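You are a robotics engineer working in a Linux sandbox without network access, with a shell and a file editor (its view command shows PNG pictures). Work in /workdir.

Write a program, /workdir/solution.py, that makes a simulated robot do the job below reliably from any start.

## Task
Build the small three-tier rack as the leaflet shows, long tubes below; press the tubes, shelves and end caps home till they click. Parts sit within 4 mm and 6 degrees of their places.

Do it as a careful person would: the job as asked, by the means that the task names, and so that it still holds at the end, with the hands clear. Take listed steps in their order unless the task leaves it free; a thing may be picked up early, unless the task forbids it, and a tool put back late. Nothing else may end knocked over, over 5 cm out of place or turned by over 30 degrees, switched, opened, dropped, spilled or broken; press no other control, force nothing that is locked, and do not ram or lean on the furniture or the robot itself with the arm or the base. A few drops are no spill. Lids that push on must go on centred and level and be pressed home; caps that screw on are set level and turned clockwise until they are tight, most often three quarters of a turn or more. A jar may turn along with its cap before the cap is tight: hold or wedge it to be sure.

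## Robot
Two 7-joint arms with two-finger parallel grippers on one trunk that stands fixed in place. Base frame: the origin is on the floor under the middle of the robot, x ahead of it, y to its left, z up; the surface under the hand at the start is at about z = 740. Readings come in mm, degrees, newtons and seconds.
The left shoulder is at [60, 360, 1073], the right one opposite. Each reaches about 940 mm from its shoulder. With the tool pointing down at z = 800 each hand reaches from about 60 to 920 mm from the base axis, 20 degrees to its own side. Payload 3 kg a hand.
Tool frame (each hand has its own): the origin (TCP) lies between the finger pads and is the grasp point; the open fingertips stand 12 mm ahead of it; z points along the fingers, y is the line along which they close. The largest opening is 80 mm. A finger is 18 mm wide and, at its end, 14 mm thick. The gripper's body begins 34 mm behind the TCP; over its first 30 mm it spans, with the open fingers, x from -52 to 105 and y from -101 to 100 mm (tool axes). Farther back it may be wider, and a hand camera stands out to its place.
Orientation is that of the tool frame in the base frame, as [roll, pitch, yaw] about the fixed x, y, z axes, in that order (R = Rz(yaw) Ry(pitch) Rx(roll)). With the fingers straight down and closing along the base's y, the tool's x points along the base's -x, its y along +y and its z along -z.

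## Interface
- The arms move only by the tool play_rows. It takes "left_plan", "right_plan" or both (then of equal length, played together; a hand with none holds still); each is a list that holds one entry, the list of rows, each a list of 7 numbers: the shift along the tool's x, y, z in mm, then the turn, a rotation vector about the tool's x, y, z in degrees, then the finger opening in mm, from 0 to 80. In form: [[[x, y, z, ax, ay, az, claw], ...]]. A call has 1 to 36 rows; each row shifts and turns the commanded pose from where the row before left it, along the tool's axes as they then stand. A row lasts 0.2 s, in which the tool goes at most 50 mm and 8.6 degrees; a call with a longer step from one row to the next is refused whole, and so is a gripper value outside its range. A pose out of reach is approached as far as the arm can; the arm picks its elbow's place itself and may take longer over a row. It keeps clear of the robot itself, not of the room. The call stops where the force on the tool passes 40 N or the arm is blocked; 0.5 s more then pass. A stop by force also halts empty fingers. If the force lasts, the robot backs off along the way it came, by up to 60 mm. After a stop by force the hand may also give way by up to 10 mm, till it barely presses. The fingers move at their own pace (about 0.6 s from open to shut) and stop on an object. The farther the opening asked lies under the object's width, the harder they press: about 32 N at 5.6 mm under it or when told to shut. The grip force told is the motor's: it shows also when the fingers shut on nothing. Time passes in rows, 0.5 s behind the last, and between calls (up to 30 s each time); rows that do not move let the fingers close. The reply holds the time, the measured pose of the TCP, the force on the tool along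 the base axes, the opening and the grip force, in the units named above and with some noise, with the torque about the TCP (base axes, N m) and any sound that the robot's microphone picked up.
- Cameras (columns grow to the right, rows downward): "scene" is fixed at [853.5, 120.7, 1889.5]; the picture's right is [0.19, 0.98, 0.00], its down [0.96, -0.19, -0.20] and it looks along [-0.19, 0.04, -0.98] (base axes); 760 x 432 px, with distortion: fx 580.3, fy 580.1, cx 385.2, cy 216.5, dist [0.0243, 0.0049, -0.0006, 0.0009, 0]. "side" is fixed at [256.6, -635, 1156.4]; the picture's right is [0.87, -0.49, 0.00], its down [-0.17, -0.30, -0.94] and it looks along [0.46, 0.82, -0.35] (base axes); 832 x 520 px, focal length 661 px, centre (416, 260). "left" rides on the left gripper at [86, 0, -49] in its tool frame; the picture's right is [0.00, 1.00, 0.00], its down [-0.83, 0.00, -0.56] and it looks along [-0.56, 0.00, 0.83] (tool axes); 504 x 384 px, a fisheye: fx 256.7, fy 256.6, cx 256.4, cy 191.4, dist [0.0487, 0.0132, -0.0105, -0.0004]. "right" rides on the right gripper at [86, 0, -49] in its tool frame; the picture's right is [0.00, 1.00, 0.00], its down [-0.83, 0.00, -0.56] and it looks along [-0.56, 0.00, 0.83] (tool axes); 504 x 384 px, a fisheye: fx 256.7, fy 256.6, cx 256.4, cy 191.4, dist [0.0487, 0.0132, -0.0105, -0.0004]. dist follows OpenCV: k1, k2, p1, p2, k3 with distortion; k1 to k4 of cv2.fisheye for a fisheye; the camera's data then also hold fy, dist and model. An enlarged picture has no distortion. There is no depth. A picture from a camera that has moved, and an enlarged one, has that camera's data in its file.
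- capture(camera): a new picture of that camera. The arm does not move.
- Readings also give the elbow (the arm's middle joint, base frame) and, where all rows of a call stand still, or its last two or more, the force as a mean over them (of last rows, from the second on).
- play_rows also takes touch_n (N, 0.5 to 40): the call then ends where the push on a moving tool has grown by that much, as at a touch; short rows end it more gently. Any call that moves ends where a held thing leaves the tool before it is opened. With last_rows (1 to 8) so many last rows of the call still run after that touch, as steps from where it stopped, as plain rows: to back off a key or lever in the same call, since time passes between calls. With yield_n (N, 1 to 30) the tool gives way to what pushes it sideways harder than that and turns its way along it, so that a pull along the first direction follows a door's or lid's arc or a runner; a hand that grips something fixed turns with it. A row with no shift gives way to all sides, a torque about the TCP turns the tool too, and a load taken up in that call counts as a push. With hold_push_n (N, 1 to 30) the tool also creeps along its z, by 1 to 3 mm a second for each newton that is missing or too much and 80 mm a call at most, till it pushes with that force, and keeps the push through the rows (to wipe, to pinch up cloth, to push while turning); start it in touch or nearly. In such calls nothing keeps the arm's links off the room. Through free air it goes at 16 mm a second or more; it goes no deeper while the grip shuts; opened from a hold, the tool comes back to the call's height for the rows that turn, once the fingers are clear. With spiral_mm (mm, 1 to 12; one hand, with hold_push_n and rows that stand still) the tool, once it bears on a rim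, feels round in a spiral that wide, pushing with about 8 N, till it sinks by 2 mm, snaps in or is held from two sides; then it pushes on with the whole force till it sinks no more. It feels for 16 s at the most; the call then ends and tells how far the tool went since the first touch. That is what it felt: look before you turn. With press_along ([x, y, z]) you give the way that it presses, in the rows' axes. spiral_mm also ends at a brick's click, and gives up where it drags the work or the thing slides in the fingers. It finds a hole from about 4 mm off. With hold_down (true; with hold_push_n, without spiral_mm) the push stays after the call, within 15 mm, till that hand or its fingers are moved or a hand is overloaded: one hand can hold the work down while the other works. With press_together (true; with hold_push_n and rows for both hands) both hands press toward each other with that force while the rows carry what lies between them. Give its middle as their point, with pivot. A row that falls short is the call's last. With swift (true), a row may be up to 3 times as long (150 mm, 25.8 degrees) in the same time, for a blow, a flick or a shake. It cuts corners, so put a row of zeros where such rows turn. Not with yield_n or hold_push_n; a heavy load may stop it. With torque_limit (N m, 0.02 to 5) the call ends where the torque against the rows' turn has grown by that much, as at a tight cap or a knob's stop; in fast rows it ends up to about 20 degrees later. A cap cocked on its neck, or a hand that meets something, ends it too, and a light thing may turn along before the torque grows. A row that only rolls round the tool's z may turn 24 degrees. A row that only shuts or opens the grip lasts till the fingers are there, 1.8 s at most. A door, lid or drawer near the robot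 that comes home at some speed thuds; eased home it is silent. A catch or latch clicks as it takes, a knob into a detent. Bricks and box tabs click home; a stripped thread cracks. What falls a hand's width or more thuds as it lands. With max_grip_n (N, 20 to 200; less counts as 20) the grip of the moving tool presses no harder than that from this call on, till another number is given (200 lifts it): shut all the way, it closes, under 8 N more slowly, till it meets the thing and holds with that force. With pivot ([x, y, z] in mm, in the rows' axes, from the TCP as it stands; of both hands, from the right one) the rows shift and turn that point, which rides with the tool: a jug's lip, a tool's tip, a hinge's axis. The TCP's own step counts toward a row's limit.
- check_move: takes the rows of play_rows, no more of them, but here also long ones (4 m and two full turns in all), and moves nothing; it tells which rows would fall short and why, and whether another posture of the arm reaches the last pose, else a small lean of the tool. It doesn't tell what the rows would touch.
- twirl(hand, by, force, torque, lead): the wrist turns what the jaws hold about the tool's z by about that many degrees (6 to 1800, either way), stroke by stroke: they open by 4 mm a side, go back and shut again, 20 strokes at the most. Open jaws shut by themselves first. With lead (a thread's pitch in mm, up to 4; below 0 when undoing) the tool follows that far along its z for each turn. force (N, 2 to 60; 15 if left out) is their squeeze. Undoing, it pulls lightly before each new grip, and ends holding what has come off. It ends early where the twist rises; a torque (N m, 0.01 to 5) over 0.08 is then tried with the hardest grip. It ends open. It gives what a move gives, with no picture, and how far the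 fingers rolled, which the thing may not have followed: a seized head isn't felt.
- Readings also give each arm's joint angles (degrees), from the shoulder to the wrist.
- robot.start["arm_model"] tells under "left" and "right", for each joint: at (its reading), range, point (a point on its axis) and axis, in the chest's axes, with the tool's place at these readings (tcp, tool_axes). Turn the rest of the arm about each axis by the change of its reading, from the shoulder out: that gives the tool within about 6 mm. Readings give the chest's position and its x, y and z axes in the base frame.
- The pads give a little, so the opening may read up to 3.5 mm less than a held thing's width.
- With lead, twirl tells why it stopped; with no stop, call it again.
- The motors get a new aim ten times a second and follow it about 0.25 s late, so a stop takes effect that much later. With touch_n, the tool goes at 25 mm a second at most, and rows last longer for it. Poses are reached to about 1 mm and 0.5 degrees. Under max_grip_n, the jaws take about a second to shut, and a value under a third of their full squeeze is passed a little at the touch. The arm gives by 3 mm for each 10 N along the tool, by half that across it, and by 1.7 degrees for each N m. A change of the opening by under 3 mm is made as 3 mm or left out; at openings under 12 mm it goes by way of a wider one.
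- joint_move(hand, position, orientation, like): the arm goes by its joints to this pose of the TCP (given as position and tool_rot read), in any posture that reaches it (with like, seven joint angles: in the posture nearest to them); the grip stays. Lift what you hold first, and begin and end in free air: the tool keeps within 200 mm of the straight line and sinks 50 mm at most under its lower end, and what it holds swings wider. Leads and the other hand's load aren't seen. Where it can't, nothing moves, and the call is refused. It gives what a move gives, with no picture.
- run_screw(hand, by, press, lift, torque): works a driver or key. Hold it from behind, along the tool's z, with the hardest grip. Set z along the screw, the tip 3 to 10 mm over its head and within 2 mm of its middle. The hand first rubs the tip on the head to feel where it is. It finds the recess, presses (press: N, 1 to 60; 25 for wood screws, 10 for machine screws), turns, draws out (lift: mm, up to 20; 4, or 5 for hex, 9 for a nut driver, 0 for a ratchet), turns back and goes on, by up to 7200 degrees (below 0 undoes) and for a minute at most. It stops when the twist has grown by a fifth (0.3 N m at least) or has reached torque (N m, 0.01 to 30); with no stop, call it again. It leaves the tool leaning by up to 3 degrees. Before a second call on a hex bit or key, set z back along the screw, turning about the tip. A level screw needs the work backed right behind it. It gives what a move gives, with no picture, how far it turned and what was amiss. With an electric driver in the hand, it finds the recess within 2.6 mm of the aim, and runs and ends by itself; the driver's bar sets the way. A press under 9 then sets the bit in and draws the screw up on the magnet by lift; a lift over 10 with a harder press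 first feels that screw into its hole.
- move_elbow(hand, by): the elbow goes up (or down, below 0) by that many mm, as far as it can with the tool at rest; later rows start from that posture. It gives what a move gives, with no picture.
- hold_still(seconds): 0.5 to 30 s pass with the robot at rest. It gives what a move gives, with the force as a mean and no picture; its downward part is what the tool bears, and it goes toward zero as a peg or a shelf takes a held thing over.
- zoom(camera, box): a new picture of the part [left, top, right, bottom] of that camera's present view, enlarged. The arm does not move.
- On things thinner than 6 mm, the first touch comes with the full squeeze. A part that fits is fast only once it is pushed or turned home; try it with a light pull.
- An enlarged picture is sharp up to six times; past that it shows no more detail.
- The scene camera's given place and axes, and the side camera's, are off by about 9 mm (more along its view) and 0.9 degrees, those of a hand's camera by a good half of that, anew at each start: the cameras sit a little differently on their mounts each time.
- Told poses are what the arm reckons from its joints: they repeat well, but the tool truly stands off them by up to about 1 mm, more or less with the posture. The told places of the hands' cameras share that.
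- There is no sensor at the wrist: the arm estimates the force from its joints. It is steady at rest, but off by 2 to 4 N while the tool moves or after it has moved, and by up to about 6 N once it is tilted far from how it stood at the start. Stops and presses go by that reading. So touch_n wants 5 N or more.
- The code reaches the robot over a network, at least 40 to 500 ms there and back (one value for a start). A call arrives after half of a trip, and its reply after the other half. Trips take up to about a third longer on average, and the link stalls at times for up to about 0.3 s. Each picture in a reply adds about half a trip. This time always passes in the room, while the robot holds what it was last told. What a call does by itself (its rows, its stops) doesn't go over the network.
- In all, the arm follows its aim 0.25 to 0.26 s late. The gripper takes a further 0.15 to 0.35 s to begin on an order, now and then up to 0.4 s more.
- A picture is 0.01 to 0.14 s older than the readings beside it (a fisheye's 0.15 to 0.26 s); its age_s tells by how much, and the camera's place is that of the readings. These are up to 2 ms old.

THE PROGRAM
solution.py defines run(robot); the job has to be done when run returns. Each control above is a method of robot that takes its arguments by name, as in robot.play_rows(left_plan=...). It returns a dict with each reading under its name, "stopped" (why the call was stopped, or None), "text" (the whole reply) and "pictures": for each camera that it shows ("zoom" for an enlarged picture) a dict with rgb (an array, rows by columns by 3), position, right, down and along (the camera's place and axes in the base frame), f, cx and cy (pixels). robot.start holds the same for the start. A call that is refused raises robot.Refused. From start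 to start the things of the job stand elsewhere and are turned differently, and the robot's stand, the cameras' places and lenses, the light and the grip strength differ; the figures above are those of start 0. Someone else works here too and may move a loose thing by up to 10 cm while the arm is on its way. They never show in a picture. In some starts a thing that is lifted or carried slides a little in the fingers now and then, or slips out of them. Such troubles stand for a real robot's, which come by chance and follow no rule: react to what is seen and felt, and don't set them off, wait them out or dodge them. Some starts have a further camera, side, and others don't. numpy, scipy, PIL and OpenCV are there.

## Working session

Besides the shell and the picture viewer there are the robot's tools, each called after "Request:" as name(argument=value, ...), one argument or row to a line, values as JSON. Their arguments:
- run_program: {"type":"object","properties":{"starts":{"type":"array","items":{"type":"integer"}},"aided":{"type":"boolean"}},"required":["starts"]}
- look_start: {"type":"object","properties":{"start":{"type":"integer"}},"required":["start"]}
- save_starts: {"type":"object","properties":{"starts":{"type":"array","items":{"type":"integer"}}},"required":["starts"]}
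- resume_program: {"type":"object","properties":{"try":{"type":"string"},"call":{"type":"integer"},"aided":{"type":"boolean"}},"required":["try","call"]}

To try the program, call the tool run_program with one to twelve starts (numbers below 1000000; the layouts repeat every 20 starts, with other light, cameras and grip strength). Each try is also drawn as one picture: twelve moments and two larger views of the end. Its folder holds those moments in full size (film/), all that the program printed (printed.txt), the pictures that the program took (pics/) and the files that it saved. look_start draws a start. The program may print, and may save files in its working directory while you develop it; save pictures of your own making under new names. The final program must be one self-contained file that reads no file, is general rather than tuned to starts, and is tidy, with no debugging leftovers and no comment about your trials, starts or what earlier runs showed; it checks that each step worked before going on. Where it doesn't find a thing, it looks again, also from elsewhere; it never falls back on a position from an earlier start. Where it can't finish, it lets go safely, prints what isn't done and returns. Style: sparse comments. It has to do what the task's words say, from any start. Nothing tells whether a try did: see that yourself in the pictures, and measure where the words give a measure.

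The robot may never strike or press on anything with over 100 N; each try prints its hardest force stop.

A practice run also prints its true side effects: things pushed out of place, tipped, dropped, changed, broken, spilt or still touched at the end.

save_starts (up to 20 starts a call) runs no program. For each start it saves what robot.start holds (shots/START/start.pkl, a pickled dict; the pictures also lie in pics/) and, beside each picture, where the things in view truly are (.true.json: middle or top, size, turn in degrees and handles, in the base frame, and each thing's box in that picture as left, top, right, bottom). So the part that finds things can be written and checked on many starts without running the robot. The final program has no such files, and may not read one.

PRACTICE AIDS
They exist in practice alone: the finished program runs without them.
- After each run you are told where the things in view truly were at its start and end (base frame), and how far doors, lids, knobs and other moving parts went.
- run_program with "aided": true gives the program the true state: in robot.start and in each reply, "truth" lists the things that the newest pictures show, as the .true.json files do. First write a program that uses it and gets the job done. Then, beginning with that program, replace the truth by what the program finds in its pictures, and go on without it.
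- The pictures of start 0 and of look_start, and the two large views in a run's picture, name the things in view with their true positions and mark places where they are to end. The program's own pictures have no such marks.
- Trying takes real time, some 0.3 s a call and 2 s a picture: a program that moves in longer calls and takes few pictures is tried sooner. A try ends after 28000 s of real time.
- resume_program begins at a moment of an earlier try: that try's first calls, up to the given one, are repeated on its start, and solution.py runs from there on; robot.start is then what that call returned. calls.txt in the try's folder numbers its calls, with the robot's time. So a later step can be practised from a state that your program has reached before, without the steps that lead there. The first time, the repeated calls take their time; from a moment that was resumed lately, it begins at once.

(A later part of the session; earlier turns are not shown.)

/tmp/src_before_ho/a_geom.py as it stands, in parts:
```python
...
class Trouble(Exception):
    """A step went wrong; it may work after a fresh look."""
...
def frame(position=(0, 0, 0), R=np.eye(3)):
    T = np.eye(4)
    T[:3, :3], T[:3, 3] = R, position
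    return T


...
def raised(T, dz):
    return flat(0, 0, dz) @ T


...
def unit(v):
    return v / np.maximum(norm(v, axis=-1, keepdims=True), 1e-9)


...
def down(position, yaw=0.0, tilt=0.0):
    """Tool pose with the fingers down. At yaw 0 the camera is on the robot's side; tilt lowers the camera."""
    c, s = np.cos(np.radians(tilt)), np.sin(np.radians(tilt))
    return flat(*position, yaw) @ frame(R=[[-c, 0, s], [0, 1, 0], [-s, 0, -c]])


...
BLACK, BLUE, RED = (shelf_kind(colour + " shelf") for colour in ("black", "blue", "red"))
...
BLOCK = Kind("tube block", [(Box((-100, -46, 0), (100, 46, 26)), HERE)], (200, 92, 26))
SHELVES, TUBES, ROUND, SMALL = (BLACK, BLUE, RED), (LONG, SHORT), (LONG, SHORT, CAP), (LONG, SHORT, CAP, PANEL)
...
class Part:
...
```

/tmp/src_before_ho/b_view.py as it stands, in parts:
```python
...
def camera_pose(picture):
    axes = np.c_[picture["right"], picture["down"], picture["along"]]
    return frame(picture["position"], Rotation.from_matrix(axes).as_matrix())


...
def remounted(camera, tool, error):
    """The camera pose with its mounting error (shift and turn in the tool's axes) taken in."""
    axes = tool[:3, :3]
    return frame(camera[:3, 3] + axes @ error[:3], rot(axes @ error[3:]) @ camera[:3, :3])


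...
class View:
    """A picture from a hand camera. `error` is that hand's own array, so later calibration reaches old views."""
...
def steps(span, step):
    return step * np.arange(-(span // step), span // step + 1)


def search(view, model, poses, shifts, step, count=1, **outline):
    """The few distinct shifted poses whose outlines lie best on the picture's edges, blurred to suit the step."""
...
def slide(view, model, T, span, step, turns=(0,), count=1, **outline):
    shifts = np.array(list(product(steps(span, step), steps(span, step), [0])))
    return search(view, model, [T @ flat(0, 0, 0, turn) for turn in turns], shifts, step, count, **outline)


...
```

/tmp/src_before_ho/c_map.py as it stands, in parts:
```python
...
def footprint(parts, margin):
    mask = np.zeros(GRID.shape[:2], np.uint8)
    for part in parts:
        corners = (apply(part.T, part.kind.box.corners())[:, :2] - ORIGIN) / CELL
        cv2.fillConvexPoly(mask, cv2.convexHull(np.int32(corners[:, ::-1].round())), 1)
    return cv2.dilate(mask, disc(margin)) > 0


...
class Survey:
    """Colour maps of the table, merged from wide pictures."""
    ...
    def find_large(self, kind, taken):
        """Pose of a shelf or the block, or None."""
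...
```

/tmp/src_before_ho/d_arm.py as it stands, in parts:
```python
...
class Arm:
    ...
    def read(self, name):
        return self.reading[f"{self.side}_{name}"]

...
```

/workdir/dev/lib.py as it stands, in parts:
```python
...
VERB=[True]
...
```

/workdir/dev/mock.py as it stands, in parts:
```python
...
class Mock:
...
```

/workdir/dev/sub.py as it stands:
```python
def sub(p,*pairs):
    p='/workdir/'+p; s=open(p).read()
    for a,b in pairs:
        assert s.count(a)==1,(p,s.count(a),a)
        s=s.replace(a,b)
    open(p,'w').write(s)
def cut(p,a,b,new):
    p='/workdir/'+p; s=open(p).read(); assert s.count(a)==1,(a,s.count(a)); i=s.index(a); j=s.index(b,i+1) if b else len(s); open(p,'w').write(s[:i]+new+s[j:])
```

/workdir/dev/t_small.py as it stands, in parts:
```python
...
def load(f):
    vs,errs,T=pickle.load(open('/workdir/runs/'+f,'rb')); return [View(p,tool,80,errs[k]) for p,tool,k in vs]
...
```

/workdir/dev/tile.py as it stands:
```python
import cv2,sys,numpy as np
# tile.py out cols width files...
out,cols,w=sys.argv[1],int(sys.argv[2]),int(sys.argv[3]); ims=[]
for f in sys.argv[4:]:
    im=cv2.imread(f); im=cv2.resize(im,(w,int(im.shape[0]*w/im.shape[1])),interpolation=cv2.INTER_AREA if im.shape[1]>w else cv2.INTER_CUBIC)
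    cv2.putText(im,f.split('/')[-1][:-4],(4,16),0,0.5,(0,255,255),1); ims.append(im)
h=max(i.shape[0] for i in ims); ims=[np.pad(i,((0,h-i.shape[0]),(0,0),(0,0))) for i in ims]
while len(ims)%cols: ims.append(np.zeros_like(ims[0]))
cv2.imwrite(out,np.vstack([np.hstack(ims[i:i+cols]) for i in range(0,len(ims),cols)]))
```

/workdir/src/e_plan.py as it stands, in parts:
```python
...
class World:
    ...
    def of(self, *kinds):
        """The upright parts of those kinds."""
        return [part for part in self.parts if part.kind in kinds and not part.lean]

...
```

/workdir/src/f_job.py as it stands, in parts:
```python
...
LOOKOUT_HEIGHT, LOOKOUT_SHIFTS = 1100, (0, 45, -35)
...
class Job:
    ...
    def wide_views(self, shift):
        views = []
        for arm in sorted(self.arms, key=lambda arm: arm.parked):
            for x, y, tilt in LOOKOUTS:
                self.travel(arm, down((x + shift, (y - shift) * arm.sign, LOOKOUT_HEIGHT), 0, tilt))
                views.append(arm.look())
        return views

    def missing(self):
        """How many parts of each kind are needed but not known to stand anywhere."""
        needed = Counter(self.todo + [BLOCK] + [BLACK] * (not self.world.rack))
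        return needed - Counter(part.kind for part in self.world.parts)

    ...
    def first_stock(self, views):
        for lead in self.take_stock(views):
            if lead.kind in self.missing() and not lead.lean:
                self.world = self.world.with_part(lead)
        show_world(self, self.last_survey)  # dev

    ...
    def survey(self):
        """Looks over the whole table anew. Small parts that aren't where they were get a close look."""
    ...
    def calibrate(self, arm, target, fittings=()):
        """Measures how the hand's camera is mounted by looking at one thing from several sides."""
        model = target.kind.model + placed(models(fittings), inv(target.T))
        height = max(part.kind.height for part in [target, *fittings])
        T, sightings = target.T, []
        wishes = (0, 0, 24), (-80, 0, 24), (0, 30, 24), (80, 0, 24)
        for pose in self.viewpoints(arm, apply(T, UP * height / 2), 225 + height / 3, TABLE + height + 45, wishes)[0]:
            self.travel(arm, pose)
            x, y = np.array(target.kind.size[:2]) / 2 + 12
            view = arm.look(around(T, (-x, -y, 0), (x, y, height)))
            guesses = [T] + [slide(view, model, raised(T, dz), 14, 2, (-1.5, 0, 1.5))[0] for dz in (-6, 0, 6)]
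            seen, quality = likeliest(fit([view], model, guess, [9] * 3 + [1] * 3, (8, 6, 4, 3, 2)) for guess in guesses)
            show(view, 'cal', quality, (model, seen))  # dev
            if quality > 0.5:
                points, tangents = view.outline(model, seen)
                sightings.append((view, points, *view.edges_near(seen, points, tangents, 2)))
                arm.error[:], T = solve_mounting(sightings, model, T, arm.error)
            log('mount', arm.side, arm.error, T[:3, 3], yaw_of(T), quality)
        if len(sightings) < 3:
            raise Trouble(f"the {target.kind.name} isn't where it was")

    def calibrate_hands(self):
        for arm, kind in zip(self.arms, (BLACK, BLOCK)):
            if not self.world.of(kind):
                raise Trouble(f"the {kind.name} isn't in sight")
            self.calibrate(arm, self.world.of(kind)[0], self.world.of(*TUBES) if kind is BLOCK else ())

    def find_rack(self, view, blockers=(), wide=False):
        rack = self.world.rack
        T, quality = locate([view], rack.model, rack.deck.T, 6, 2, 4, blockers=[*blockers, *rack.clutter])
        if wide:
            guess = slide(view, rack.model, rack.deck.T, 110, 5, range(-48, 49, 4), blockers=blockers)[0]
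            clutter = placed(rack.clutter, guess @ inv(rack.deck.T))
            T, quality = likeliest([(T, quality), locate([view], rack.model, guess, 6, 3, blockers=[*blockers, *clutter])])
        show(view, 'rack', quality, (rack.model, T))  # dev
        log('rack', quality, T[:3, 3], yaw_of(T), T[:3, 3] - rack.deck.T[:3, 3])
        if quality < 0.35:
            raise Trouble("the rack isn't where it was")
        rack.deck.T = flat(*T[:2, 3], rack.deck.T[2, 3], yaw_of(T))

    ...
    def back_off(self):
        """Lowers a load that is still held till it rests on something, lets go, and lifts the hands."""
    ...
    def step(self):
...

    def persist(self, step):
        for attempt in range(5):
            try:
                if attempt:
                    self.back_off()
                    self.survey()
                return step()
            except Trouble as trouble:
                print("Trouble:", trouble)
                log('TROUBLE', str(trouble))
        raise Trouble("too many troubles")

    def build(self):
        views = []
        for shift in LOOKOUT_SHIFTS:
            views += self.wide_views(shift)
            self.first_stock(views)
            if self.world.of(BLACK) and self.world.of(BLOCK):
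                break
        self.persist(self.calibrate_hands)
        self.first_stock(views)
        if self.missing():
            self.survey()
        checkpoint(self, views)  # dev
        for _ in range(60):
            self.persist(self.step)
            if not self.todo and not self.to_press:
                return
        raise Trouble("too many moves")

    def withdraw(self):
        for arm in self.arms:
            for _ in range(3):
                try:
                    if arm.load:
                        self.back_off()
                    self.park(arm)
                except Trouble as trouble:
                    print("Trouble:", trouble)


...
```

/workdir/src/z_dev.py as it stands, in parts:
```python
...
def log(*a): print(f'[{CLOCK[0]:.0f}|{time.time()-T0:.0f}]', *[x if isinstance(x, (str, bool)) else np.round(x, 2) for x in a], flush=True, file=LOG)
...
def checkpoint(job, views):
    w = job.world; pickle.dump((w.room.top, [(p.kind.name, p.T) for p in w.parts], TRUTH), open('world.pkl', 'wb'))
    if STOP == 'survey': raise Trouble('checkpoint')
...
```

Request:
run_program(
  starts=[120,121,122,123,124,125,126,127],
  aided=true,
)

```text
start 120: the program ran to its end; ended at 812 s after 425 calls; force stops 0; side effects: none; picture: runs/038_start120/film.png
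truly, at the start (base frame, mm): black rack shelf middle [721.0, 151.0, 759.0], turned -2.0 degrees; stiff side panel middle [493.0, -151.0, 766.0], turned -4.0 degrees; stiff side panel middle [591.0, -214.0, 766.0], turned -118.0 degrees; stiff side panel middle [682.0, -14.0, 766.0], turned -25.0 degrees; stiff side panel middle [645.0, -144.0, 766.0], turned 96.0 degrees; long rack tube middle [832.0, 13.0, 807.0], turned -85.0 degrees; long rack tube middle [836.0, -35.0, 807.0], turned -85.0 degrees; long rack tube middle [840.0, -83.0, 807.0], turned -85.0 degrees; long rack tube middle [843.0, -130.0, 807.0], turned -85.0 degrees; blue rack shelf middle [792.0, 552.0, 759.0], turned -85.0 degrees; short rack tube middle [784.0, 9.0, 790.0], turned -85.0 degrees; short rack tube middle [788.0, -39.0, 790.0], turned -85.0 degrees; short rack tube middle [792.0, -86.0, 790.0], turned -85.0 degrees; short rack tube middle [796.0, -134.0, 790.0], turned -85.0 degrees; red rack shelf middle [577.0, 608.0, 759.0], turned 128.0 degrees; end cap middle [553.0, 343.0, 750.0], turned 179.0 degrees
truly, at the end (base frame, mm): black rack shelf middle [524.0, 60.0, 759.0], turned -90.0 degrees; stiff side panel middle [524.0, 165.0, 939.0], turned -91.0 degrees; stiff side panel middle [523.0, -45.0, 939.0], turned -90.0 degrees; stiff side panel middle [525.0, 165.0, 804.0], turned 90.0 degrees; stiff side panel middle [523.0, -44.0, 804.0], turned 90.0 degrees; long rack tube middle [577.0, 165.0, 827.0], turned -80.0 degrees; long rack tube middle [471.0, -44.0, 827.0], turned -69.0 degrees; long rack tube middle [575.0, -45.0, 827.0], turned -90.0 degrees; long rack tube middle [473.0, 166.0, 827.0], turned -80.0 degrees; blue rack shelf middle [524.0, 60.0, 894.0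], turned -90.0 degrees; short rack tube middle [576.0, 165.0, 944.0], turned -71.0 degrees; short rack tube middle [471.0, -44.0, 944.0], turned -140.0 degrees; short rack tube middle [575.0, -45.0, 944.0], turned -100.0 degrees; short rack tube middle [472.0, 166.0, 944.0], turned -90.0 degrees; red rack shelf middle [524.0, 60.0, 994.0], turned 90.0 degrees; end cap middle [472.0, 166.0, 1018.0], turned 158.0 degrees
The rack is built.

start 121: the program ran to its end; ended at 1123 s after 535 calls; force stops 0; side effects: none; picture: runs/038_start121/film.png
truly, at the start (base frame, mm): black rack shelf middle [806.0, 126.0, 759.0], turned -89.0 degrees; stiff side panel middle [674.0, 13.0, 766.0], turned -12.0 degrees; stiff side panel middle [661.0, -174.0, 766.0], turned 100.0 degrees; stiff side panel middle [670.0, -294.0, 766.0], turned -179.0 degrees; stiff side panel middle [548.0, -213.0, 766.0], turned -3.0 degrees; long rack tube middle [850.0, -59.0, 807.0], turned -95.0 degrees; long rack tube middle [846.0, -107.0, 807.0], turned -95.0 degrees; long rack tube middle [842.0, -155.0, 807.0], turned -95.0 degrees; long rack tube middle [838.0, -203.0, 807.0], turned -95.0 degrees; blue rack shelf middle [835.0, 408.0, 759.0], turned -91.0 degrees; short rack tube middle [803.0, -55.0, 790.0], turned -95.0 degrees; short rack tube middle [799.0, -103.0, 790.0], turned -95.0 degrees; short rack tube middle [795.0, -151.0, 790.0], turned -95.0 degrees; short rack tube middle [791.0, -199.0, 790.0], turned -95.0 degrees; red rack shelf middle [632.0, 321.0, 759.0], turned 93.0 degrees; end cap middle [710.0, 155.0, 750.0], turned 119.0 degrees
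truly, at the end (base frame, mm): black rack shelf middle [598.0, -90.0, 759.0], turned -89.0 degrees; stiff side panel middle [597.0, 15.0, 804.0], turned 91.0 degrees; stiff side panel middle [600.0, -195.0, 939.0], turned 90.0 degrees; stiff side panel middle [600.0, -195.0, 804.0], turned 91.0 degrees; stiff side panel middle [597.0, 14.0, 939.0], turned -89.0 degrees; long rack tube middle [548.0, -196.0, 827.0], turned -100.0 degrees; long rack tube middle [545.0, 14.0, 827.0], turned -80.0 degrees; long rack tube middle [652.0, -194.0, 827.0], turned -118.0 degrees; long rack tube middle [649.0, 16.0, 827.0], turned -99.0 degrees; blue rack shelf middle [598.0, -90.0, 894.0], turned 91.0 degrees; short rack tube middle [548.0, -196.0, 944.0], turned -159.0 degrees; short rack tube middle [652.0, -194.0, 944.0], turned -119.0 degrees; short rack tube middle [545.0, 14.0, 944.0], turned -111.0 degrees; short rack tube middle [649.0, 16.0, 944.0], turned -109.0 degrees; red rack shelf middle [598.0, -90.0, 994.0], turned 91.0 degrees; end cap middle [649.0, 16.0, 1018.0], turned 130.0 degrees
Trouble: the side panel left the fingers
The rack is built.

start 122: the program ran to its end; ended at 905 s after 402 calls; force stops 0; side effects: none; picture: runs/038_start122/film.png
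truly, at the start (base frame, mm): black rack shelf middle [681.0, 141.0, 759.0], turned 106.0 degrees; stiff side panel middle [505.0, -24.0, 766.0], turned 73.0 degrees; stiff side panel middle [591.0, -80.0, 766.0], turned -179.0 degrees; stiff side panel middle [453.0, -177.0, 766.0], turned 2.0 degrees; stiff side panel middle [516.0, -174.0, 766.0], turned -161.0 degrees; long rack tube middle [695.0, -39.0, 807.0], turned -77.0 degrees; long rack tube middle [706.0, -86.0, 807.0], turned -77.0 degrees; long rack tube middle [717.0, -133.0, 807.0], turned -77.0 degrees; long rack tube middle [728.0, -180.0, 807.0], turned -77.0 degrees; blue rack shelf middle [657.0, 468.0, 759.0], turned 32.0 degrees; short rack tube middle [648.0, -50.0, 790.0], turned -77.0 degrees; short rack tube middle [659.0, -97.0, 790.0], turned -77.0 degrees; short rack tube middle [670.0, -144.0, 790.0], turned -77.0 degrees; short rack tube middle [681.0, -190.0, 790.0], turned -77.0 degrees; red rack shelf middle [441.0, 539.0, 759.0], turned -96.0 degrees; end cap middle [470.0, 327.0, 750.0], turned 82.0 degrees
truly, at the end (base frame, mm): black rack shelf middle [503.0, 73.0, 759.0], turned 46.0 degrees; stiff side panel middle [576.0, 149.0, 939.0], turned 46.0 degrees; stiff side panel middle [576.0, 148.0, 804.0], turned -134.0 degrees; stiff side panel middle [429.0, -1.0, 939.0], turned -134.0 degrees; stiff side panel middle [431.0, -2.0, 804.0], turned 46.0 degrees; long rack tube middle [614.0, 112.0, 827.0], turned -63.0 degrees; long rack tube middle [539.0, 185.0, 827.0], turned -54.0 degrees; long rack tube middle [467.0, -38.0, 827.0], turned -105.0 degrees; long rack tube middle [393.0, 34.0, 827.0], turned -14.0 degrees; blue rack shelf middle [503.0, 73.0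, 894.0], turned 46.0 degrees; short rack tube middle [614.0, 112.0, 944.0], turned -23.0 degrees; short rack tube middle [539.0, 185.0, 944.0], turned -24.0 degrees; short rack tube middle [467.0, -38.0, 944.0], turned -104.0 degrees; short rack tube middle [393.0, 34.0, 944.0], turned -14.0 degrees; red rack shelf middle [503.0, 73.0, 994.0], turned -134.0 degrees; end cap middle [468.0, -38.0, 1018.0], turned 48.0 degrees
The rack is built.

start 123: the program ran to its end; ended at 1540 s after 654 calls; force stops 0; side effects: none; picture: runs/038_start123/film.png
truly, at the start (base frame, mm): black rack shelf middle [725.0, 192.0, 759.0], turned -93.0 degrees; stiff side panel middle [667.0, -3.0, 766.0], turned 79.0 degrees; stiff side panel middle [547.0, -166.0, 766.0], turned -95.0 degrees; stiff side panel middle [550.0, -246.0, 766.0], turned -112.0 degrees; stiff side panel middle [504.0, -54.0, 766.0], turned 128.0 degrees; long rack tube middle [835.0, -56.0, 807.0], turned -93.0 degrees; long rack tube middle [832.0, -104.0, 807.0], turned -93.0 degrees; long rack tube middle [830.0, -152.0, 807.0], turned -93.0 degrees; long rack tube middle [828.0, -200.0, 807.0], turned -93.0 degrees; blue rack shelf middle [854.0, 524.0, 759.0], turned -1.0 degrees; short rack tube middle [787.0, -54.0, 790.0], turned -93.0 degrees; short rack tube middle [784.0, -102.0, 790.0], turned -93.0 degrees; short rack tube middle [782.0, -149.0, 790.0], turned -93.0 degrees; short rack tube middle [780.0, -197.0, 790.0], turned -93.0 degrees; red rack shelf middle [594.0, 524.0, 759.0], turned -113.0 degrees; end cap middle [746.0, 401.0, 750.0], turned -19.0 degrees
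truly, at the end (base frame, mm): black rack shelf middle [561.0, -2.0, 759.0], turned -90.0 degrees; stiff side panel middle [562.0, 103.0, 804.0], turned 90.0 degrees; stiff side panel middle [560.0, -108.0, 939.0], turned -90.0 degrees; stiff side panel middle [561.0, -108.0, 804.0], turned -90.0 degrees; stiff side panel middle [561.0, 103.0, 939.0], turned 90.0 degrees; long rack tube middle [508.0, -107.0, 827.0], turned -80.0 degrees; long rack tube middle [612.0, -107.0, 827.0], turned -110.0 degrees; long rack tube middle [510.0, 103.0, 827.0], turned -79.0 degrees; long rack tube middle [614.0, 103.0, 827.0], turned -90.0 degrees; blue rack shelf middle [561.0, -2.0, 894.0], turned -90.0 degrees; short rack tube middle [509.0, -107.0, 944.0], turned -80.0 degrees; short rack tube middle [613.0, -107.0, 944.0], turned -121.0 degrees; short rack tube middle [509.0, 103.0, 944.0], turned -90.0 degrees; short rack tube middle [613.0, 103.0, 944.0], turned -100.0 degrees; red rack shelf middle [561.0, -2.0, 994.0], turned -90.0 degrees; end cap middle [613.0, 103.0, 1018.0], turned -29.0 degrees
Trouble: the black shelf isn't where it was
Not found yet: end cap
Not found yet: end cap
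Not found yet: end cap
Trouble: the side panel left the fingers
The rack is built.

start 124: the program ran to its end; ended at 1122 s after 451 calls; force stops 0; side effects: none; picture: runs/038_start124/film.png
truly, at the start (base frame, mm): black rack shelf middle [638.0, 318.0, 759.0], turned 40.0 degrees; stiff side panel middle [435.0, 267.0, 766.0], turned 176.0 degrees; stiff side panel middle [527.0, -38.0, 766.0], turned 108.0 degrees; stiff side panel middle [763.0, -127.0, 766.0], turned 78.0 degrees; stiff side panel middle [508.0, 92.0, 766.0], turned 131.0 degrees; long rack tube middle [738.0, 88.0, 807.0], turned -97.0 degrees; long rack tube middle [732.0, 40.0, 807.0], turned -97.0 degrees; long rack tube middle [726.0, -8.0, 807.0], turned -97.0 degrees; long rack tube middle [720.0, -55.0, 807.0], turned -97.0 degrees; blue rack shelf middle [765.0, 582.0, 759.0], turned -132.0 degrees; short rack tube middle [690.0, 94.0, 790.0], turned -97.0 degrees; short rack tube middle [684.0, 46.0, 790.0], turned -97.0 degrees; short rack tube middle [678.0, -2.0, 790.0], turned -97.0 degrees; short rack tube middle [672.0, -49.0, 790.0], turned -97.0 degrees; red rack shelf middle [537.0, 613.0, 759.0], turned 90.0 degrees; end cap middle [440.0, 443.0, 750.0], turned -111.0 degrees
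truly, at the end (base frame, mm): black rack shelf middle [490.0, -1.0, 759.0], turned 89.0 degrees; stiff side panel middle [493.0, 104.0, 804.0], turned -91.0 degrees; stiff side panel middle [488.0, -106.0, 939.0], turned 89.0 degrees; stiff side panel middle [488.0, -106.0, 804.0], turned 89.0 degrees; stiff side panel middle [493.0, 104.0, 939.0], turned 89.0 degrees; long rack tube middle [441.0, 105.0, 827.0], turned -111.0 degrees; long rack tube middle [545.0, 103.0, 827.0], turned -70.0 degrees; long rack tube middle [436.0, -105.0, 827.0], turned -112.0 degrees; long rack tube middle [540.0, -107.0, 827.0], turned -113.0 degrees; blue rack shelf middle [490.0, -1.0, 894.0], turned -91.0 degrees; short rack tube middle [545.0, 103.0, 944.0], turned -101.0 degrees; short rack tube middle [436.0, -105.0, 944.0], turned -112.0 degrees; short rack tube middle [540.0, -107.0, 944.0], turned -141.0 degrees; short rack tube middle [441.0, 105.0, 944.0], turned -71.0 degrees; red rack shelf middle [490.0, -1.0, 994.0], turned 89.0 degrees; end cap middle [545.0, 103.0, 1018.0], turned -142.0 degrees
Trouble: the blue shelf isn't where it was
The rack is built.

start 125: the program ran to its end; ended at 808 s after 424 calls; force stops 0; side effects: none; picture: runs/038_start125/film.png
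truly, at the start (base frame, mm): black rack shelf middle [634.0, 154.0, 759.0], turned 96.0 degrees; stiff side panel middle [563.0, -101.0, 766.0], turned 99.0 degrees; stiff side panel middle [576.0, -207.0, 766.0], turned 99.0 degrees; stiff side panel middle [545.0, -317.0, 766.0], turned -118.0 degrees; stiff side panel middle [530.0, -254.0, 766.0], turned -90.0 degrees; long rack tube middle [775.0, -120.0, 807.0], turned -91.0 degrees; long rack tube middle [775.0, -168.0, 807.0], turned -91.0 degrees; long rack tube middle [774.0, -216.0, 807.0], turned -91.0 degrees; long rack tube middle [774.0, -264.0, 807.0], turned -91.0 degrees; blue rack shelf middle [726.0, 443.0, 759.0], turned 68.0 degrees; short rack tube middle [727.0, -120.0, 790.0], turned -91.0 degrees; short rack tube middle [727.0, -168.0, 790.0], turned -91.0 degrees; short rack tube middle [726.0, -216.0, 790.0], turned -91.0 degrees; short rack tube middle [726.0, -264.0, 790.0], turned -91.0 degrees; red rack shelf middle [540.0, 511.0, 759.0], turned -89.0 degrees; end cap middle [474.0, 343.0, 750.0], turned 68.0 degrees
truly, at the end (base frame, mm): black rack shelf middle [508.0, -6.0, 759.0], turned -89.0 degrees; stiff side panel middle [506.0, 99.0, 939.0], turned 91.0 degrees; stiff side panel middle [509.0, -111.0, 939.0], turned 91.0 degrees; stiff side panel middle [509.0, -111.0, 804.0], turned -89.0 degrees; stiff side panel middle [507.0, 99.0, 804.0], turned 91.0 degrees; long rack tube middle [455.0, 98.0, 827.0], turned -79.0 degrees; long rack tube middle [559.0, 99.0, 827.0], turned -101.0 degrees; long rack tube middle [561.0, -110.0, 827.0], turned -111.0 degrees; long rack tube middle [457.0, -112.0, 827.0], turned -69.0 degrees; blue rack shelf middle [508.0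, -6.0, 894.0], turned 91.0 degrees; short rack tube middle [559.0, 100.0, 944.0], turned -100.0 degrees; short rack tube middle [455.0, 98.0, 944.0], turned -91.0 degrees; short rack tube middle [561.0, -110.0, 944.0], turned -111.0 degrees; short rack tube middle [457.0, -112.0, 944.0], turned -70.0 degrees; red rack shelf middle [508.0, -6.0, 994.0], turned -89.0 degrees; end cap middle [454.0, 98.0, 1018.0], turned 60.0 degrees
The rack is built.

start 126: the program ran to its end; ended at 834 s after 408 calls; force stops 1, the hardest at 40 N; side effects: none; picture: runs/038_start126/film.png
truly, at the start (base frame, mm): black rack shelf middle [740.0, 322.0, 759.0], turned -80.0 degrees; stiff side panel middle [564.0, 40.0, 766.0], turned 158.0 degrees; stiff side panel middle [579.0, -170.0, 766.0], turned 78.0 degrees; stiff side panel middle [679.0, 43.0, 766.0], turned 170.0 degrees; stiff side panel middle [478.0, -76.0, 766.0], turned 1.0 degrees; long rack tube middle [789.0, 24.0, 807.0], turned -90.0 degrees; long rack tube middle [789.0, -24.0, 807.0], turned -90.0 degrees; long rack tube middle [789.0, -72.0, 807.0], turned -90.0 degrees; long rack tube middle [789.0, -120.0, 807.0], turned -90.0 degrees; blue rack shelf middle [747.0, 606.0, 759.0], turned 169.0 degrees; short rack tube middle [741.0, 24.0, 790.0], turned -90.0 degrees; short rack tube middle [741.0, -24.0, 790.0], turned -90.0 degrees; short rack tube middle [741.0, -72.0, 790.0], turned -90.0 degrees; short rack tube middle [741.0, -120.0, 790.0], turned -90.0 degrees; red rack shelf middle [541.0, 536.0, 759.0], turned -91.0 degrees; end cap middle [507.0, 262.0, 750.0], turned -94.0 degrees
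truly, at the end (base frame, mm): black rack shelf middle [544.0, 0.0, 759.0], turned 90.0 degrees; stiff side panel middle [544.0, 106.0, 939.0], turned -90.0 degrees; stiff side panel middle [543.0, -105.0, 804.0], turned 90.0 degrees; stiff side panel middle [544.0, -105.0, 939.0], turned -90.0 degrees; stiff side panel middle [544.0, 105.0, 804.0], turned 90.0 degrees; long rack tube middle [596.0, 105.0, 827.0], turned -82.0 degrees; long rack tube middle [492.0, 105.0, 827.0], turned -92.0 degrees; long rack tube middle [491.0, -105.0, 827.0], turned -100.0 degrees; long rack tube middle [595.0, -105.0, 827.0], turned -112.0 degrees; blue rack shelf middle [544.0, 0.0, 894.0], turned 90.0 degrees; short rack tube middle [596.0, 105.0, 944.0], turned -70.0 degrees; short rack tube middle [492.0, -105.0, 944.0], turned -90.0 degrees; short rack tube middle [492.0, 105.0, 944.0], turned -91.0 degrees; short rack tube middle [596.0, -105.0, 944.0], turned -110.0 degrees; red rack shelf middle [544.0, 0.0, 994.0], turned -90.0 degrees; end cap middle [596.0, 105.0, 1018.0], turned -84.0 degrees
The rack is built.

start 127: the program ran to its end; ended at 966 s after 480 calls; force stops 0; side effects: none; picture: runs/038_start127/film.png
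truly, at the start (base frame, mm): black rack shelf middle [607.0, 149.0, 759.0], turned -90.0 degrees; stiff side panel middle [428.0, -16.0, 766.0], turned 94.0 degrees; stiff side panel middle [483.0, -171.0, 766.0], turned 64.0 degrees; stiff side panel middle [517.0, -314.0, 766.0], turned -86.0 degrees; stiff side panel middle [377.0, -297.0, 766.0], turned 120.0 degrees; long rack tube middle [664.0, -106.0, 807.0], turned -102.0 degrees; long rack tube middle [654.0, -153.0, 807.0], turned -102.0 degrees; long rack tube middle [644.0, -199.0, 807.0], turned -102.0 degrees; long rack tube middle [634.0, -246.0, 807.0], turned -102.0 degrees; blue rack shelf middle [582.0, 404.0, 759.0], turned -13.0 degrees; short rack tube middle [617.0, -96.0, 790.0], turned -102.0 degrees; short rack tube middle [607.0, -142.0, 790.0], turned -102.0 degrees; short rack tube middle [597.0, -189.0, 790.0], turned -102.0 degrees; short rack tube middle [587.0, -236.0, 790.0], turned -102.0 degrees; red rack shelf middle [377.0, 475.0, 759.0], turned 89.0 degrees; end cap middle [416.0, 272.0, 750.0], turned -6.0 degrees
truly, at the end (base frame, mm): black rack shelf middle [473.0, 39.0, 759.0], turned -134.0 degrees; stiff side panel middle [546.0, 114.0, 939.0], turned 46.0 degrees; stiff side panel middle [399.0, -36.0, 804.0], turned 46.0 degrees; stiff side panel middle [546.0, 114.0, 804.0], turned -134.0 degrees; stiff side panel middle [399.0, -36.0, 939.0], turned 46.0 degrees; long rack tube middle [583.0, 78.0, 827.0], turned -105.0 degrees; long rack tube middle [509.0, 150.0, 827.0], turned -76.0 degrees; long rack tube middle [436.0, -72.0, 827.0], turned -115.0 degrees; long rack tube middle [362.0, 1.0, 827.0], turned -34.0 degrees; blue rack shelf middle [473.0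, 39.0, 894.0], turned -134.0 degrees; short rack tube middle [583.0, 78.0, 944.0], turned -105.0 degrees; short rack tube middle [509.0, 150.0, 944.0], turned -54.0 degrees; short rack tube middle [436.0, -72.0, 944.0], turned -104.0 degrees; short rack tube middle [362.0, 0.0, 944.0], turned -45.0 degrees; red rack shelf middle [473.0, 39.0, 994.0], turned 45.0 degrees; end cap middle [436.0, -72.0, 1018.0], turned -50.0 degrees
Trouble: the side panel left the fingers
The rack is built.
```

```bash
cd /workdir; for s in 120 121 122 123 124 125 126 127; do echo $s snaps $(grep -c "'heard': 'snap" runs/038_start$s/log.txt) $(grep -E 'pressed|MEM' runs/038_start$s/log.txt | sed -E 's/^\[[^]]*\] //; s/\[.*//' | tr '\n' ' ') $(grep -c '] short' runs/038_start$s/log.txt); done; grep -B3 -A3 'limit at 40' runs/038_start126/log.txt | cut -c1-200; grep -E 'WORLD|INSPECT|TROUBLE|seen black' runs/038_start123/log.txt | sed -E "s/\('(short|long )', -?[0-9]+, -?[0-9]+\),? ?//g" | cut -c1-330
```

```text
120 snaps 14 pressed True 1.2 pressed True 1.6 MEM 247 109.5 22
121 snaps 14 pressed True 0.8 pressed True 1.1 MEM 280 166.57 20
122 snaps 14 pressed True 0.2 pressed True 0.0 MEM 247 99.46 18
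123 snaps 14 pressed True 0.1 pressed True 0.4 MEM 370 325.49 19
124 snaps 14 pressed True 0.4 pressed True 0.5 MEM 278 115.78 20
125 snaps 14 pressed True 1.3 pressed True 1.3 MEM 247 98.47 18
126 snaps 14 pressed True 0.3 pressed True 0.2 MEM 247 100.31 18
127 snaps 14 pressed True 0.5 pressed True 0.3 MEM 282 125.26 18
[480|558]    true T[-1.2  0.1 -0.2] tilt 0/0.2 dyaw -0
[480|558] level 0.23 1.81
[480|558] DONE blue shelf 11
[491|566]    .. left [542.1  -3.6 911.3] [ -0.93  -0.89 -20.3    0.1   -0.2    0.  ] [-0.2 -0.9  0. ] 0.6 stopped in row 15 (left hand): the force on the tool passed its limit at 40 N (the reading {'h
[491|566] pressed True 0.3 [-0.2 -0.9  0. ]
[492|568] PICK short tube left [739.66  23.41] 0.63 -49.71 0.0  
[497|572]    pic o047_pick
[36|61] WORLD o001 [('red s', 592, 506), ('blue ', 846, 511), ('tube ', 813, -123), ('black', 721, 184), ('side ', 554, -243), ('side ', 551, -163), ('side ', 508, -51), ('side ', 667, -4), ('end c', 740, 392), ('end c', 559, 147), ('end c', 528, 92), ('end c', 537, 208), ]
[80|94] TROUBLE the black shelf isn't where it was
[152|223] INSPECT end cap 0.31 [736.89 392.31] 134 -39.68 T[ 9.1  8.7 -2.1] tilt 0/134.0 dyaw 21
[169|241] INSPECT end cap 0.23 [531.1  209.87] 134 -32.54 -
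[184|256] INSPECT end cap 0.22 [548.13 150.18] 134 -29.99 -
[199|269] INSPECT end cap 0.26 [530.24  87.22] 90 -148.89 -
[218|287] INSPECT end cap 0.13 [619.37  -0.64] 134 -57.85 -
[241|305] INSPECT end cap 0.31 [546.03 149.73] 0 0.0 -
[262|328] INSPECT end cap 0.27 [582.03 414.39] 90 -112.22 -
[279|342] INSPECT end cap 0.21 [579.54 414.17] 90 -114.31 -
[296|364] INSPECT end cap 0.21 [745.72 480.37] 90 89.3 T[  0.3 -79.4 -25.9] tilt 0/90.0 dyaw 72
[317|381] INSPECT end cap 0.19 [744.02 485.82] 90 -172.01 T[  2.  -84.8 -25.9] tilt 0/90.0 dyaw -27
[317|384] WORLD o026 [('red s', 590, 501), ('blue ', 844, 498), ('tube ', 813, -123), ('black', 717, 169), ('side ', 554, -243), ('side ', 551, -163), ('side ', 508, -51), ('side ', 667, -4), ]
[394|449] INSPECT end cap 0.36 [616.73   7.12] 90 135.7 -
[411|464] INSPECT end cap 0.27 [736.84 -21.12] 90 -132.03 -
[442|497] INSPECT end cap 0.18 [762.   533.46] 90 -95.79 -
[442|505] WORLD o033 [('red s', 590, 501), ('blue ', 846, 497), ('tube ', 812, -124), ('black', 719, 169), ('side ', 554, -243), ('side ', 551, -163), ('side ', 508, -51), ('side ', 667, -4), ]
[492|586] WORLD o034 [('red s', 591, 502), ('blue ', 845, 497), ('tube ', 813, -123), ('black', 719, 169), ('side ', 554, -243), ('side ', 551, -163), ('side ', 508, -51), ('side ', 667, -4), ]
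[583|659] WORLD o043 [('red s', 593, 521), ('blue ', 853, 521), ('tube ', 807, -127), ('black', 723, 190), ('side ', 546, -167), ('side ', 549, -247), ('side ', 665, -4), ('side ', 502, -55), ('end c', 744, 398), ('end c', 556, 154), ('end c', 539, 214), ('end c', 533, 98), ]
[720|795] seen black shelf 0.88 [723.95 191.74 740.  ] 86.71 [0.76 2.05 0.  ] T[1.1 0.3 0. ] tilt 0/0.0 dyaw 0
[762|835] TROUBLE the side panel left the fingers
[836|900] INSPECT side panel 0.88 [ 532.44 -160.8 ] 0 91.9 T[-0.4 -1.2  0. ] tilt 0/0.0 dyaw 0
[836|901] WORLD o056 [('red s', 594, 521), ('blue ', 853, 521), ('tube ', 807, -127), ('side ', 549, -247), ('end c', 744, 398), ('end c', 556, 154), ('end c', 539, 214), ('side ', 544, 326), ('side ', 671, 398), ('end c', 688, -250), ('side ', 532, -161)]
```

```bash
cd /workdir; grep -E 'mount' runs/038_start123/log.txt | cut -c1-150; python3 dev/tile.py v/t.png 4 330 runs/038_start123/o00[2-5]_cal.jpg $(ls runs/038_start123/o03[5-8]_cal.jpg); grep -h 'mount' runs/0{28,29,30,31,32,35,36,38}*/log.txt | awk '{print $2, $NF}' | sort -k2 -n | awk '{printf "%s%s ", substr($1,1,1), $2}' | cut -c1-400
```

```text
[60|76] mount left [0. 0. 0. 0. 0. 0.] [720.76 183.96 739.98] 86.65 0.36
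[66|82] mount left [0. 0. 0. 0. 0. 0.] [720.76 183.96 739.98] 86.65 0.42
[72|87] mount left [0. 0. 0. 0. 0. 0.] [720.76 183.96 739.98] 86.65 0.44
[80|94] mount left [  0.74   0.48 -14.23   2.13   0.75  -0.01] [736.56 186.42 739.82] 86.48 0.54
[531|605] mount left [  0.48  -0.9  -16.39  -0.21  -0.55   0.01] [728.62 184.37 739.78] 86.56 0.88
[536|609] mount left [  6.44   4.26 -16.48  -0.24  -0.48  -0.02] [724.13 191.26 739.62] 86.59 0.84
[543|614] mount left [  6.39   4.31 -16.13  -0.21  -0.47  -0.08] [724.14 191.26 739.15] 86.65 0.79
[551|620] mount left [  6.47   4.75 -16.05  -0.11  -0.54  -0.09] [724.25 191.06 739.24] 86.68 0.87
[564|628] mount right [-0.52 -0.18  1.26  0.1   0.57  0.01] [ 808.   -123.06  740.15] 87.54 0.84
[569|632] mount right [ 1.73 -2.88  1.35  0.15  0.52  0.03] [ 806.91 -126.44  740.25] 87.43 0.76
[576|636] mount right [ 1.56 -2.    0.57  0.16  0.57  0.33] [ 806.92 -126.4   740.8 ] 87.14 0.84
[583|640] mount right [ 1.92 -2.39  0.72  0.12  0.45  0.18] [ 807.22 -126.28  740.86] 87.32 0.86
m0.36 m0.42 m0.42 m0.44 m0.53 m0.54 m0.59 m0.59 m0.63 m0.64 m0.64 m0.65 m0.65 m0.66 m0.66 m0.67 m0.68 m0.68 m0.68 m0.68 m0.69 m0.69 m0.69 m0.69 m0.7 m0.7 m0.7 m0.7 m0.7 m0.7 m0.7 m0.7 m0.7 m0.71 m0.71 m0.71 m0.71 m0.71 m0.71 m0.72 m0.72 m0.72 m0.72 m0.72 m0.72 m0.72 m0.72 m0.72 m0.72 m0.72 m0.72 m0.72 m0.72 m0.72 m0.72 m0.72 m0.73 m0.73 m0.73 m0.73 m0.73 m0.73 m0.73 m0.73 m0.74 m0.74 m0.74 m0.74 m
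```

View /workdir/v/t.png

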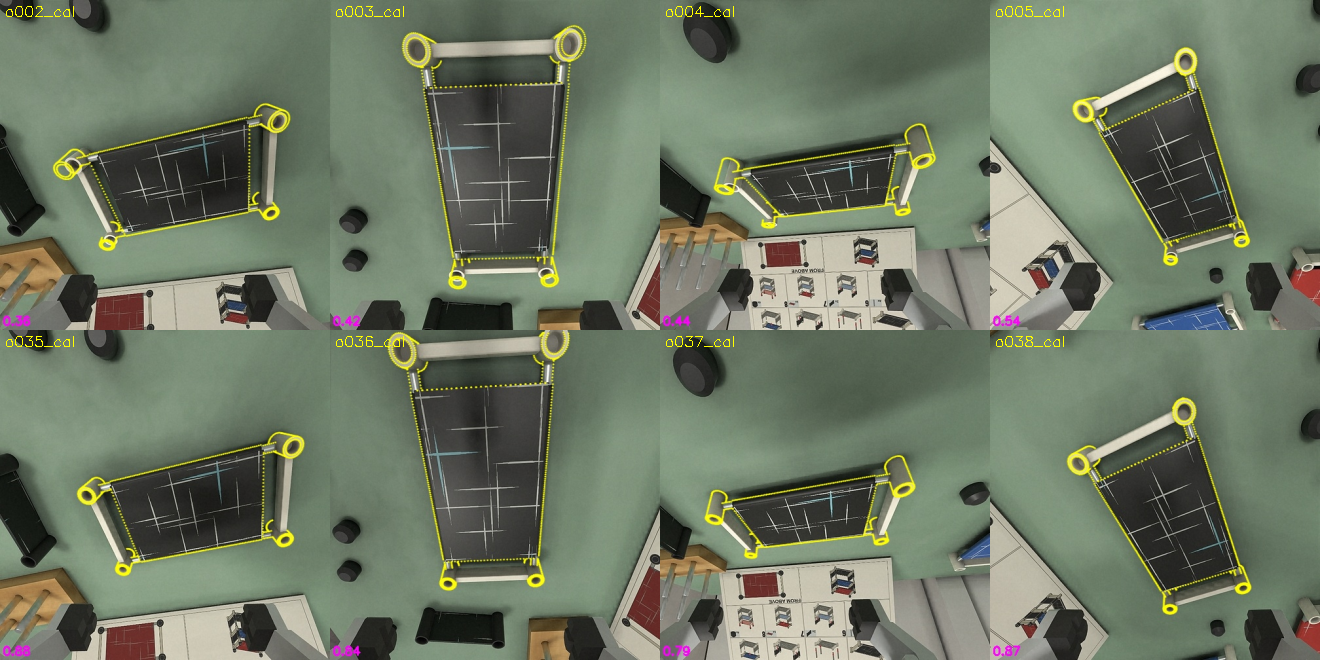

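```bash
cd /workdir; python3 - <<'E'
import glob,re,numpy as np
np.set_printoptions(precision=1,suppress=True,linewidth=200)
D={}
for f in sorted(glob.glob('runs/0[23]*/log.txt')):
    if f[5:8]<'028': continue
    for l in open(f):
        m=re.search(r'mount (\w+) \[(.*?)\]',l)
        if m: D[f.split('_')[1],m.group(1)]=np.array(m.group(2).split(),float)
E=np.array(list(D.values())); print(len(E),E.std(0),abs(E).max(0)); al=E[:,0]*-.56+E[:,2]*.83; print(al.std(),np.sort(abs(al))[-8:],np.sort(np.linalg.norm(E[:,3:],axis=1))[-6:])
E
ls runs/038_start123/pics | sed -n 17,36p | tr '\n' ' '; cat runs/038_start123/pics/$(ls runs/038_start123/pics | grep zoom | grep json | head -1) | tr -d ' \n' | cut -c1-500
```

```text
124 [4.5 3.2 5.9 0.3 0.3 0.4] [13.5  9.9 16.1  0.8  0.9  1.1]
6.765311443447702 [12.8 13.2 13.3 13.8 15.  16.3 16.9 17.2] [0.9 0.9 1.  1.  1.1 1.2]
021_right.json 021_right.png 025_right.json 025_right.png 028_right.json 028_right.png 032_right.json 032_right.png 037_zoom.json 037_zoom.png 041_zoom.json 041_zoom.png 045_zoom.json 045_zoom.png 050_zoom.json 050_zoom.png 057_left.json 057_left.png 060_left.json 060_left.png {"position":[627.8,210.0,976.6],"right":[0.2578,0.9662,0.0001],"down":[0.7974,-0.2129,0.5645],"along":[0.5455,-0.1454,-0.8254],"f":314.0,"cx":271.9,"cy":342.2,"age_s":0.244}
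```

```bash
cd /workdir; cat dev/t_first.py; cat > dev/t_large.py <<'E'
exec(open('/workdir/dev/lib.py').read())
VERB[0]=False
def one(d):
    fs=sorted(glob.glob(d+'/survey*.pkl'))[1]
    vs,errs,T=pickle.load(open(fs,'rb')); base=[e.copy() for e in errs]
    views=[View(p,t,80,errs[k]) for p,t,k in vs]; out=[]; ref={}
    for al in (0,-24,24):
        for e,b in zip(errs,base): e[:]=b+np.r_[-.56*al,al/3,.83*al,0,0,0]
        S=Survey(views); parts=[]
        for kind in (RED,BLUE,BLOCK,BLACK):
            L=[]; globals()['log']=lambda *a:L.append(a)
            P=S.find_large(kind,footprint(parts,40))
            if P is not None: parts.append(Part(kind,P))
            if al==0: ref[kind]=P
            elif kind in (BLOCK,BLACK): out.append(f"{max(L[0][3],default=0):.2f}:"+('NONE' if P is None else f"{norm((P-ref[kind])[:3,3]):.0f}"))
    return d[-3:]+' '+' '.join(out)
from multiprocessing import Pool
for r in Pool(2).map(one,[d for d in sorted(glob.glob('/workdir/runs/03[258]_*')) if '123' not in d][::2],1): print(r)
E
OMP_NUM_THREADS=1 timeout 570 python3 dev/t_large.py
```

```text
import sys; A=sys.argv[1:]; sys.argv=['x']; __name__='m'
exec(open('/workdir/dev/mock.py').read().split('class Dummy')[0]); VERB[0]=False
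for d in sorted(sum((glob.glob('/workdir/runs/'+a) for a in A),[])):
    fs=sorted(glob.glob(d+'/survey*.pkl'))
    if len(fs)<2 or not os.path.exists(d+'/world.pkl'): continue
    vs,errs,T=pickle.load(open(fs[1],'rb')); job=Job(Mock()); job.first_stock([View(p,tool,80,errs[k]) for p,tool,k in vs])
    old=[Part(KINDS[n],P) for n,P in pickle.load(open(d+'/world.pkl','rb'))[1]]
    bad=[(p.kind.name,p.xy.round()) for p in job.world.parts if not any(p.near(q,3) for q in old)]
    print(d[-11:],len(job.world.parts),len(old),bad,flush=True)
t88 0.68:8 0.52:12 0.63:7 0.41:12
t90 0.67:16 0.43:4 0.59:6 0.41:10
t92 0.62:8 0.49:9 0.58:8 0.39:15
t94 0.67:12 0.50:13 0.61:12 0.38:22
t96 0.52:12 0.56:11 0.64:14 0.41:16
108 0.67:8 0.44:12 0.63:8 0.40:12
110 0.68:16 0.47:6 0.61:6 0.37:8
112 0.58:10 0.52:10 0.56:8 0.37:15
114 0.66:12 0.38:13 0.63:7 0.30:NONE
120 0.68:12 0.40:8 0.61:4 0.40:12
122 0.67:6 0.48:9 0.60:11 0.40:284
125 0.68:10 0.48:7 0.66:10 0.36:15
127 0.51:11 0.55:13 0.60:21 0.44:16
```

```bash
cd /workdir; cat > /tmp/ed.py <<'E'
exec(open('dev/sub.py').read())
sub('src/f_job.py',('''            guesses = [T] + [slide(view, model, raised(T, dz), 14, 2, (-1.5, 0, 1.5))[0] for dz in (-6, 0, 6)]
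''','''            depths = steps(6 if sightings else 24, 6)[:, None] * unit(view.eye - T[:3, 3])
            guesses = [T] + [slide(view, model, frame(depth) @ T, 25, 2.5, (-2, 0, 2))[0] for depth in depths]
'''),('            if quality > 0.5:\n                points','            if quality > 0.55:\n                points'),
('''        T, sightings = target.T, []
''','''        T, sightings, arm.error[:] = target.T, [], 0
'''))
cut('src/f_job.py','    def calibrate_hands(','    def find_rack(','''    def get_bearings(self):
        """The first look round, with each hand's camera calibrated on a thing that it shows."""
        for shift in LOOKOUT_SHIFTS * 2:
            try:
                views = self.wide_views(shift)
                self.first_stock(views)
                for arm, kind in zip(self.arms, (BLACK, BLOCK)):
                    if not self.world.of(kind):
                        raise Trouble(f"the {kind.name} isn't in sight")
                    self.calibrate(arm, self.world.of(kind)[0], self.world.of(*TUBES) if kind is BLOCK else ())
                checkpoint(self, views)  # dev
                return self.first_stock(views)
            except Trouble as trouble:
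                print("Trouble:", trouble)
        raise Trouble("too many troubles")

''')
cut('src/f_job.py','    def persist(','    def withdraw(','''    def build(self):
        self.get_bearings()
        troubles, in_doubt = 0, bool(self.missing())
        for _ in range(80):
            try:
                if in_doubt:
                    self.back_off()
                    self.survey()
                self.step()
                troubles, in_doubt = 0, False
            except Trouble as trouble:
                troubles, in_doubt = troubles + 1, True
                print("Trouble:", trouble)
                log('TROUBLE', str(trouble))
            if not self.todo and not self.to_press:
                return
            if troubles > 4:
                break
        raise Trouble("too many troubles")

''')
sub('src/f_job.py',('''                checkpoint(self, views)  # dev
                return self.first_stock(views)
''','''                self.first_stock(views)
                checkpoint(self, views)  # dev
                return
'''))
E
python3 /tmp/ed.py; cat > dev/t_cal.py <<'E'
import sys; A=sys.argv[1:]; sys.argv=['x']; __name__='m'
exec(open('/workdir/dev/mock.py').read().split('class Dummy')[0]); VERB[0]=False
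RC=Rotation.from_matrix(np.c_[[0,1,0],[-.8269,0,-.5624],[-.5624,0,.8269]]).as_matrix()
def one(a):
    d,al,lat=a
    vs,errs,T=pickle.load(open(d+'/survey000.pkl','rb')); job=Job(Mock()); out=[]
    true=pickle.load(open(sorted(glob.glob(d+'/survey*.pkl'))[1],'rb'))[1]
    if '123' in d: true=[np.array([6.47,4.75,-16.05,-.11,-.54,-.09]),np.array([1.92,-2.39,.72,.12,.45,.18])]
    def fake(p,tool,k):
        if al is None: return p
        p=dict(p); c=remounted(camera_pose(p),tool,true[k]-np.r_[-.56*al,lat,.83*al,.5,0,0]); p.update(position=c[:3,3],right=c[:3,0],down=c[:3,1],along=c[:3,2]); return p
    job.first_stock([View(fake(p,tool,k),tool,80,job.arms[k].error) for p,tool,k in vs])
    zs=sorted(glob.glob(d+'/pics/*_zoom.json'))[:8]; job.travel=lambda *a:None
    for k,(arm,kind) in enumerate(zip(job.arms,(BLACK,BLOCK))):
        if '123' in d and k: break
        fs=iter(zs[4*k:4*k+4]); L=[]; globals()['log']=lambda *a:L.append(a)
        tools=iter(pickle.load(open(f,'rb'))[1] for f in sorted(glob.glob(d+'/o*_cal.pkl'))[4*k:4*k+4])
        def look(points):
            f=next(fs); p=json.load(open(f)); p['rgb']=cv2.imread(f[:-5]+'.png')[:,:,::-1].copy(); tool=next(tools,None)
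            if tool is None:
                c=camera_pose(p); x=unit(c[:3,0]*[1,1,0]); yaw=np.degrees(np.arctan2(-x[0],x[1])); tool=min((down((0,0,0),yaw+e,t) for t in (-15,0,10,20,30) for e in (0,)),key=lambda T:-(T[:3,:3]@RC)[:,2]@c[:3,2]); tool[:3,3]=c[:3,3]-tool[:3,:3]@[86,0,-49.4]
            return View(fake(p,tool,k),tool,80,arm.error)
        arm.look=look; t=time.time()
        try: job.calibrate(arm,job.world.of(kind)[0],job.world.of(*TUBES) if k else ())
        except (Trouble,IndexError) as e: out.append('FAIL')
        want=true[k] if al is None else np.r_[-.56*al,lat,.83*al,.5,0,0]
        out.append(f'{np.round([l[-1] for l in L],2)} {norm((arm.error-want)[:3]):.1f} {time.time()-t:.0f}s')
    return f'{d[-3:]} {al} {lat} '+' '.join(out)
from multiprocessing import Pool
jobs=[('/workdir/runs/038_start123',None,0)]+[(d,al,lat) for d,(al,lat) in zip(sorted(glob.glob('/workdir/runs/03[56]_*')),[(-22,8),(22,-8),(20,9),(-20,-9)]*3)]
for r in Pool(2).map(one,jobs,1): print(r)
E
OMP_NUM_THREADS=1 timeout 570 python3 dev/t_cal.py
```

```text
Traceback (most recent call last):
  File "/workdir/dev/t_cal.py", line 31, in <module>
    for r in Pool(2).map(one,jobs,1): print(r)
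             ~~~~~~~~~~~^^^^^^^^^^^^
_pickle.PicklingError: Can't pickle <function one at 0x7fbab6093920>: import of module 'm' failed
```

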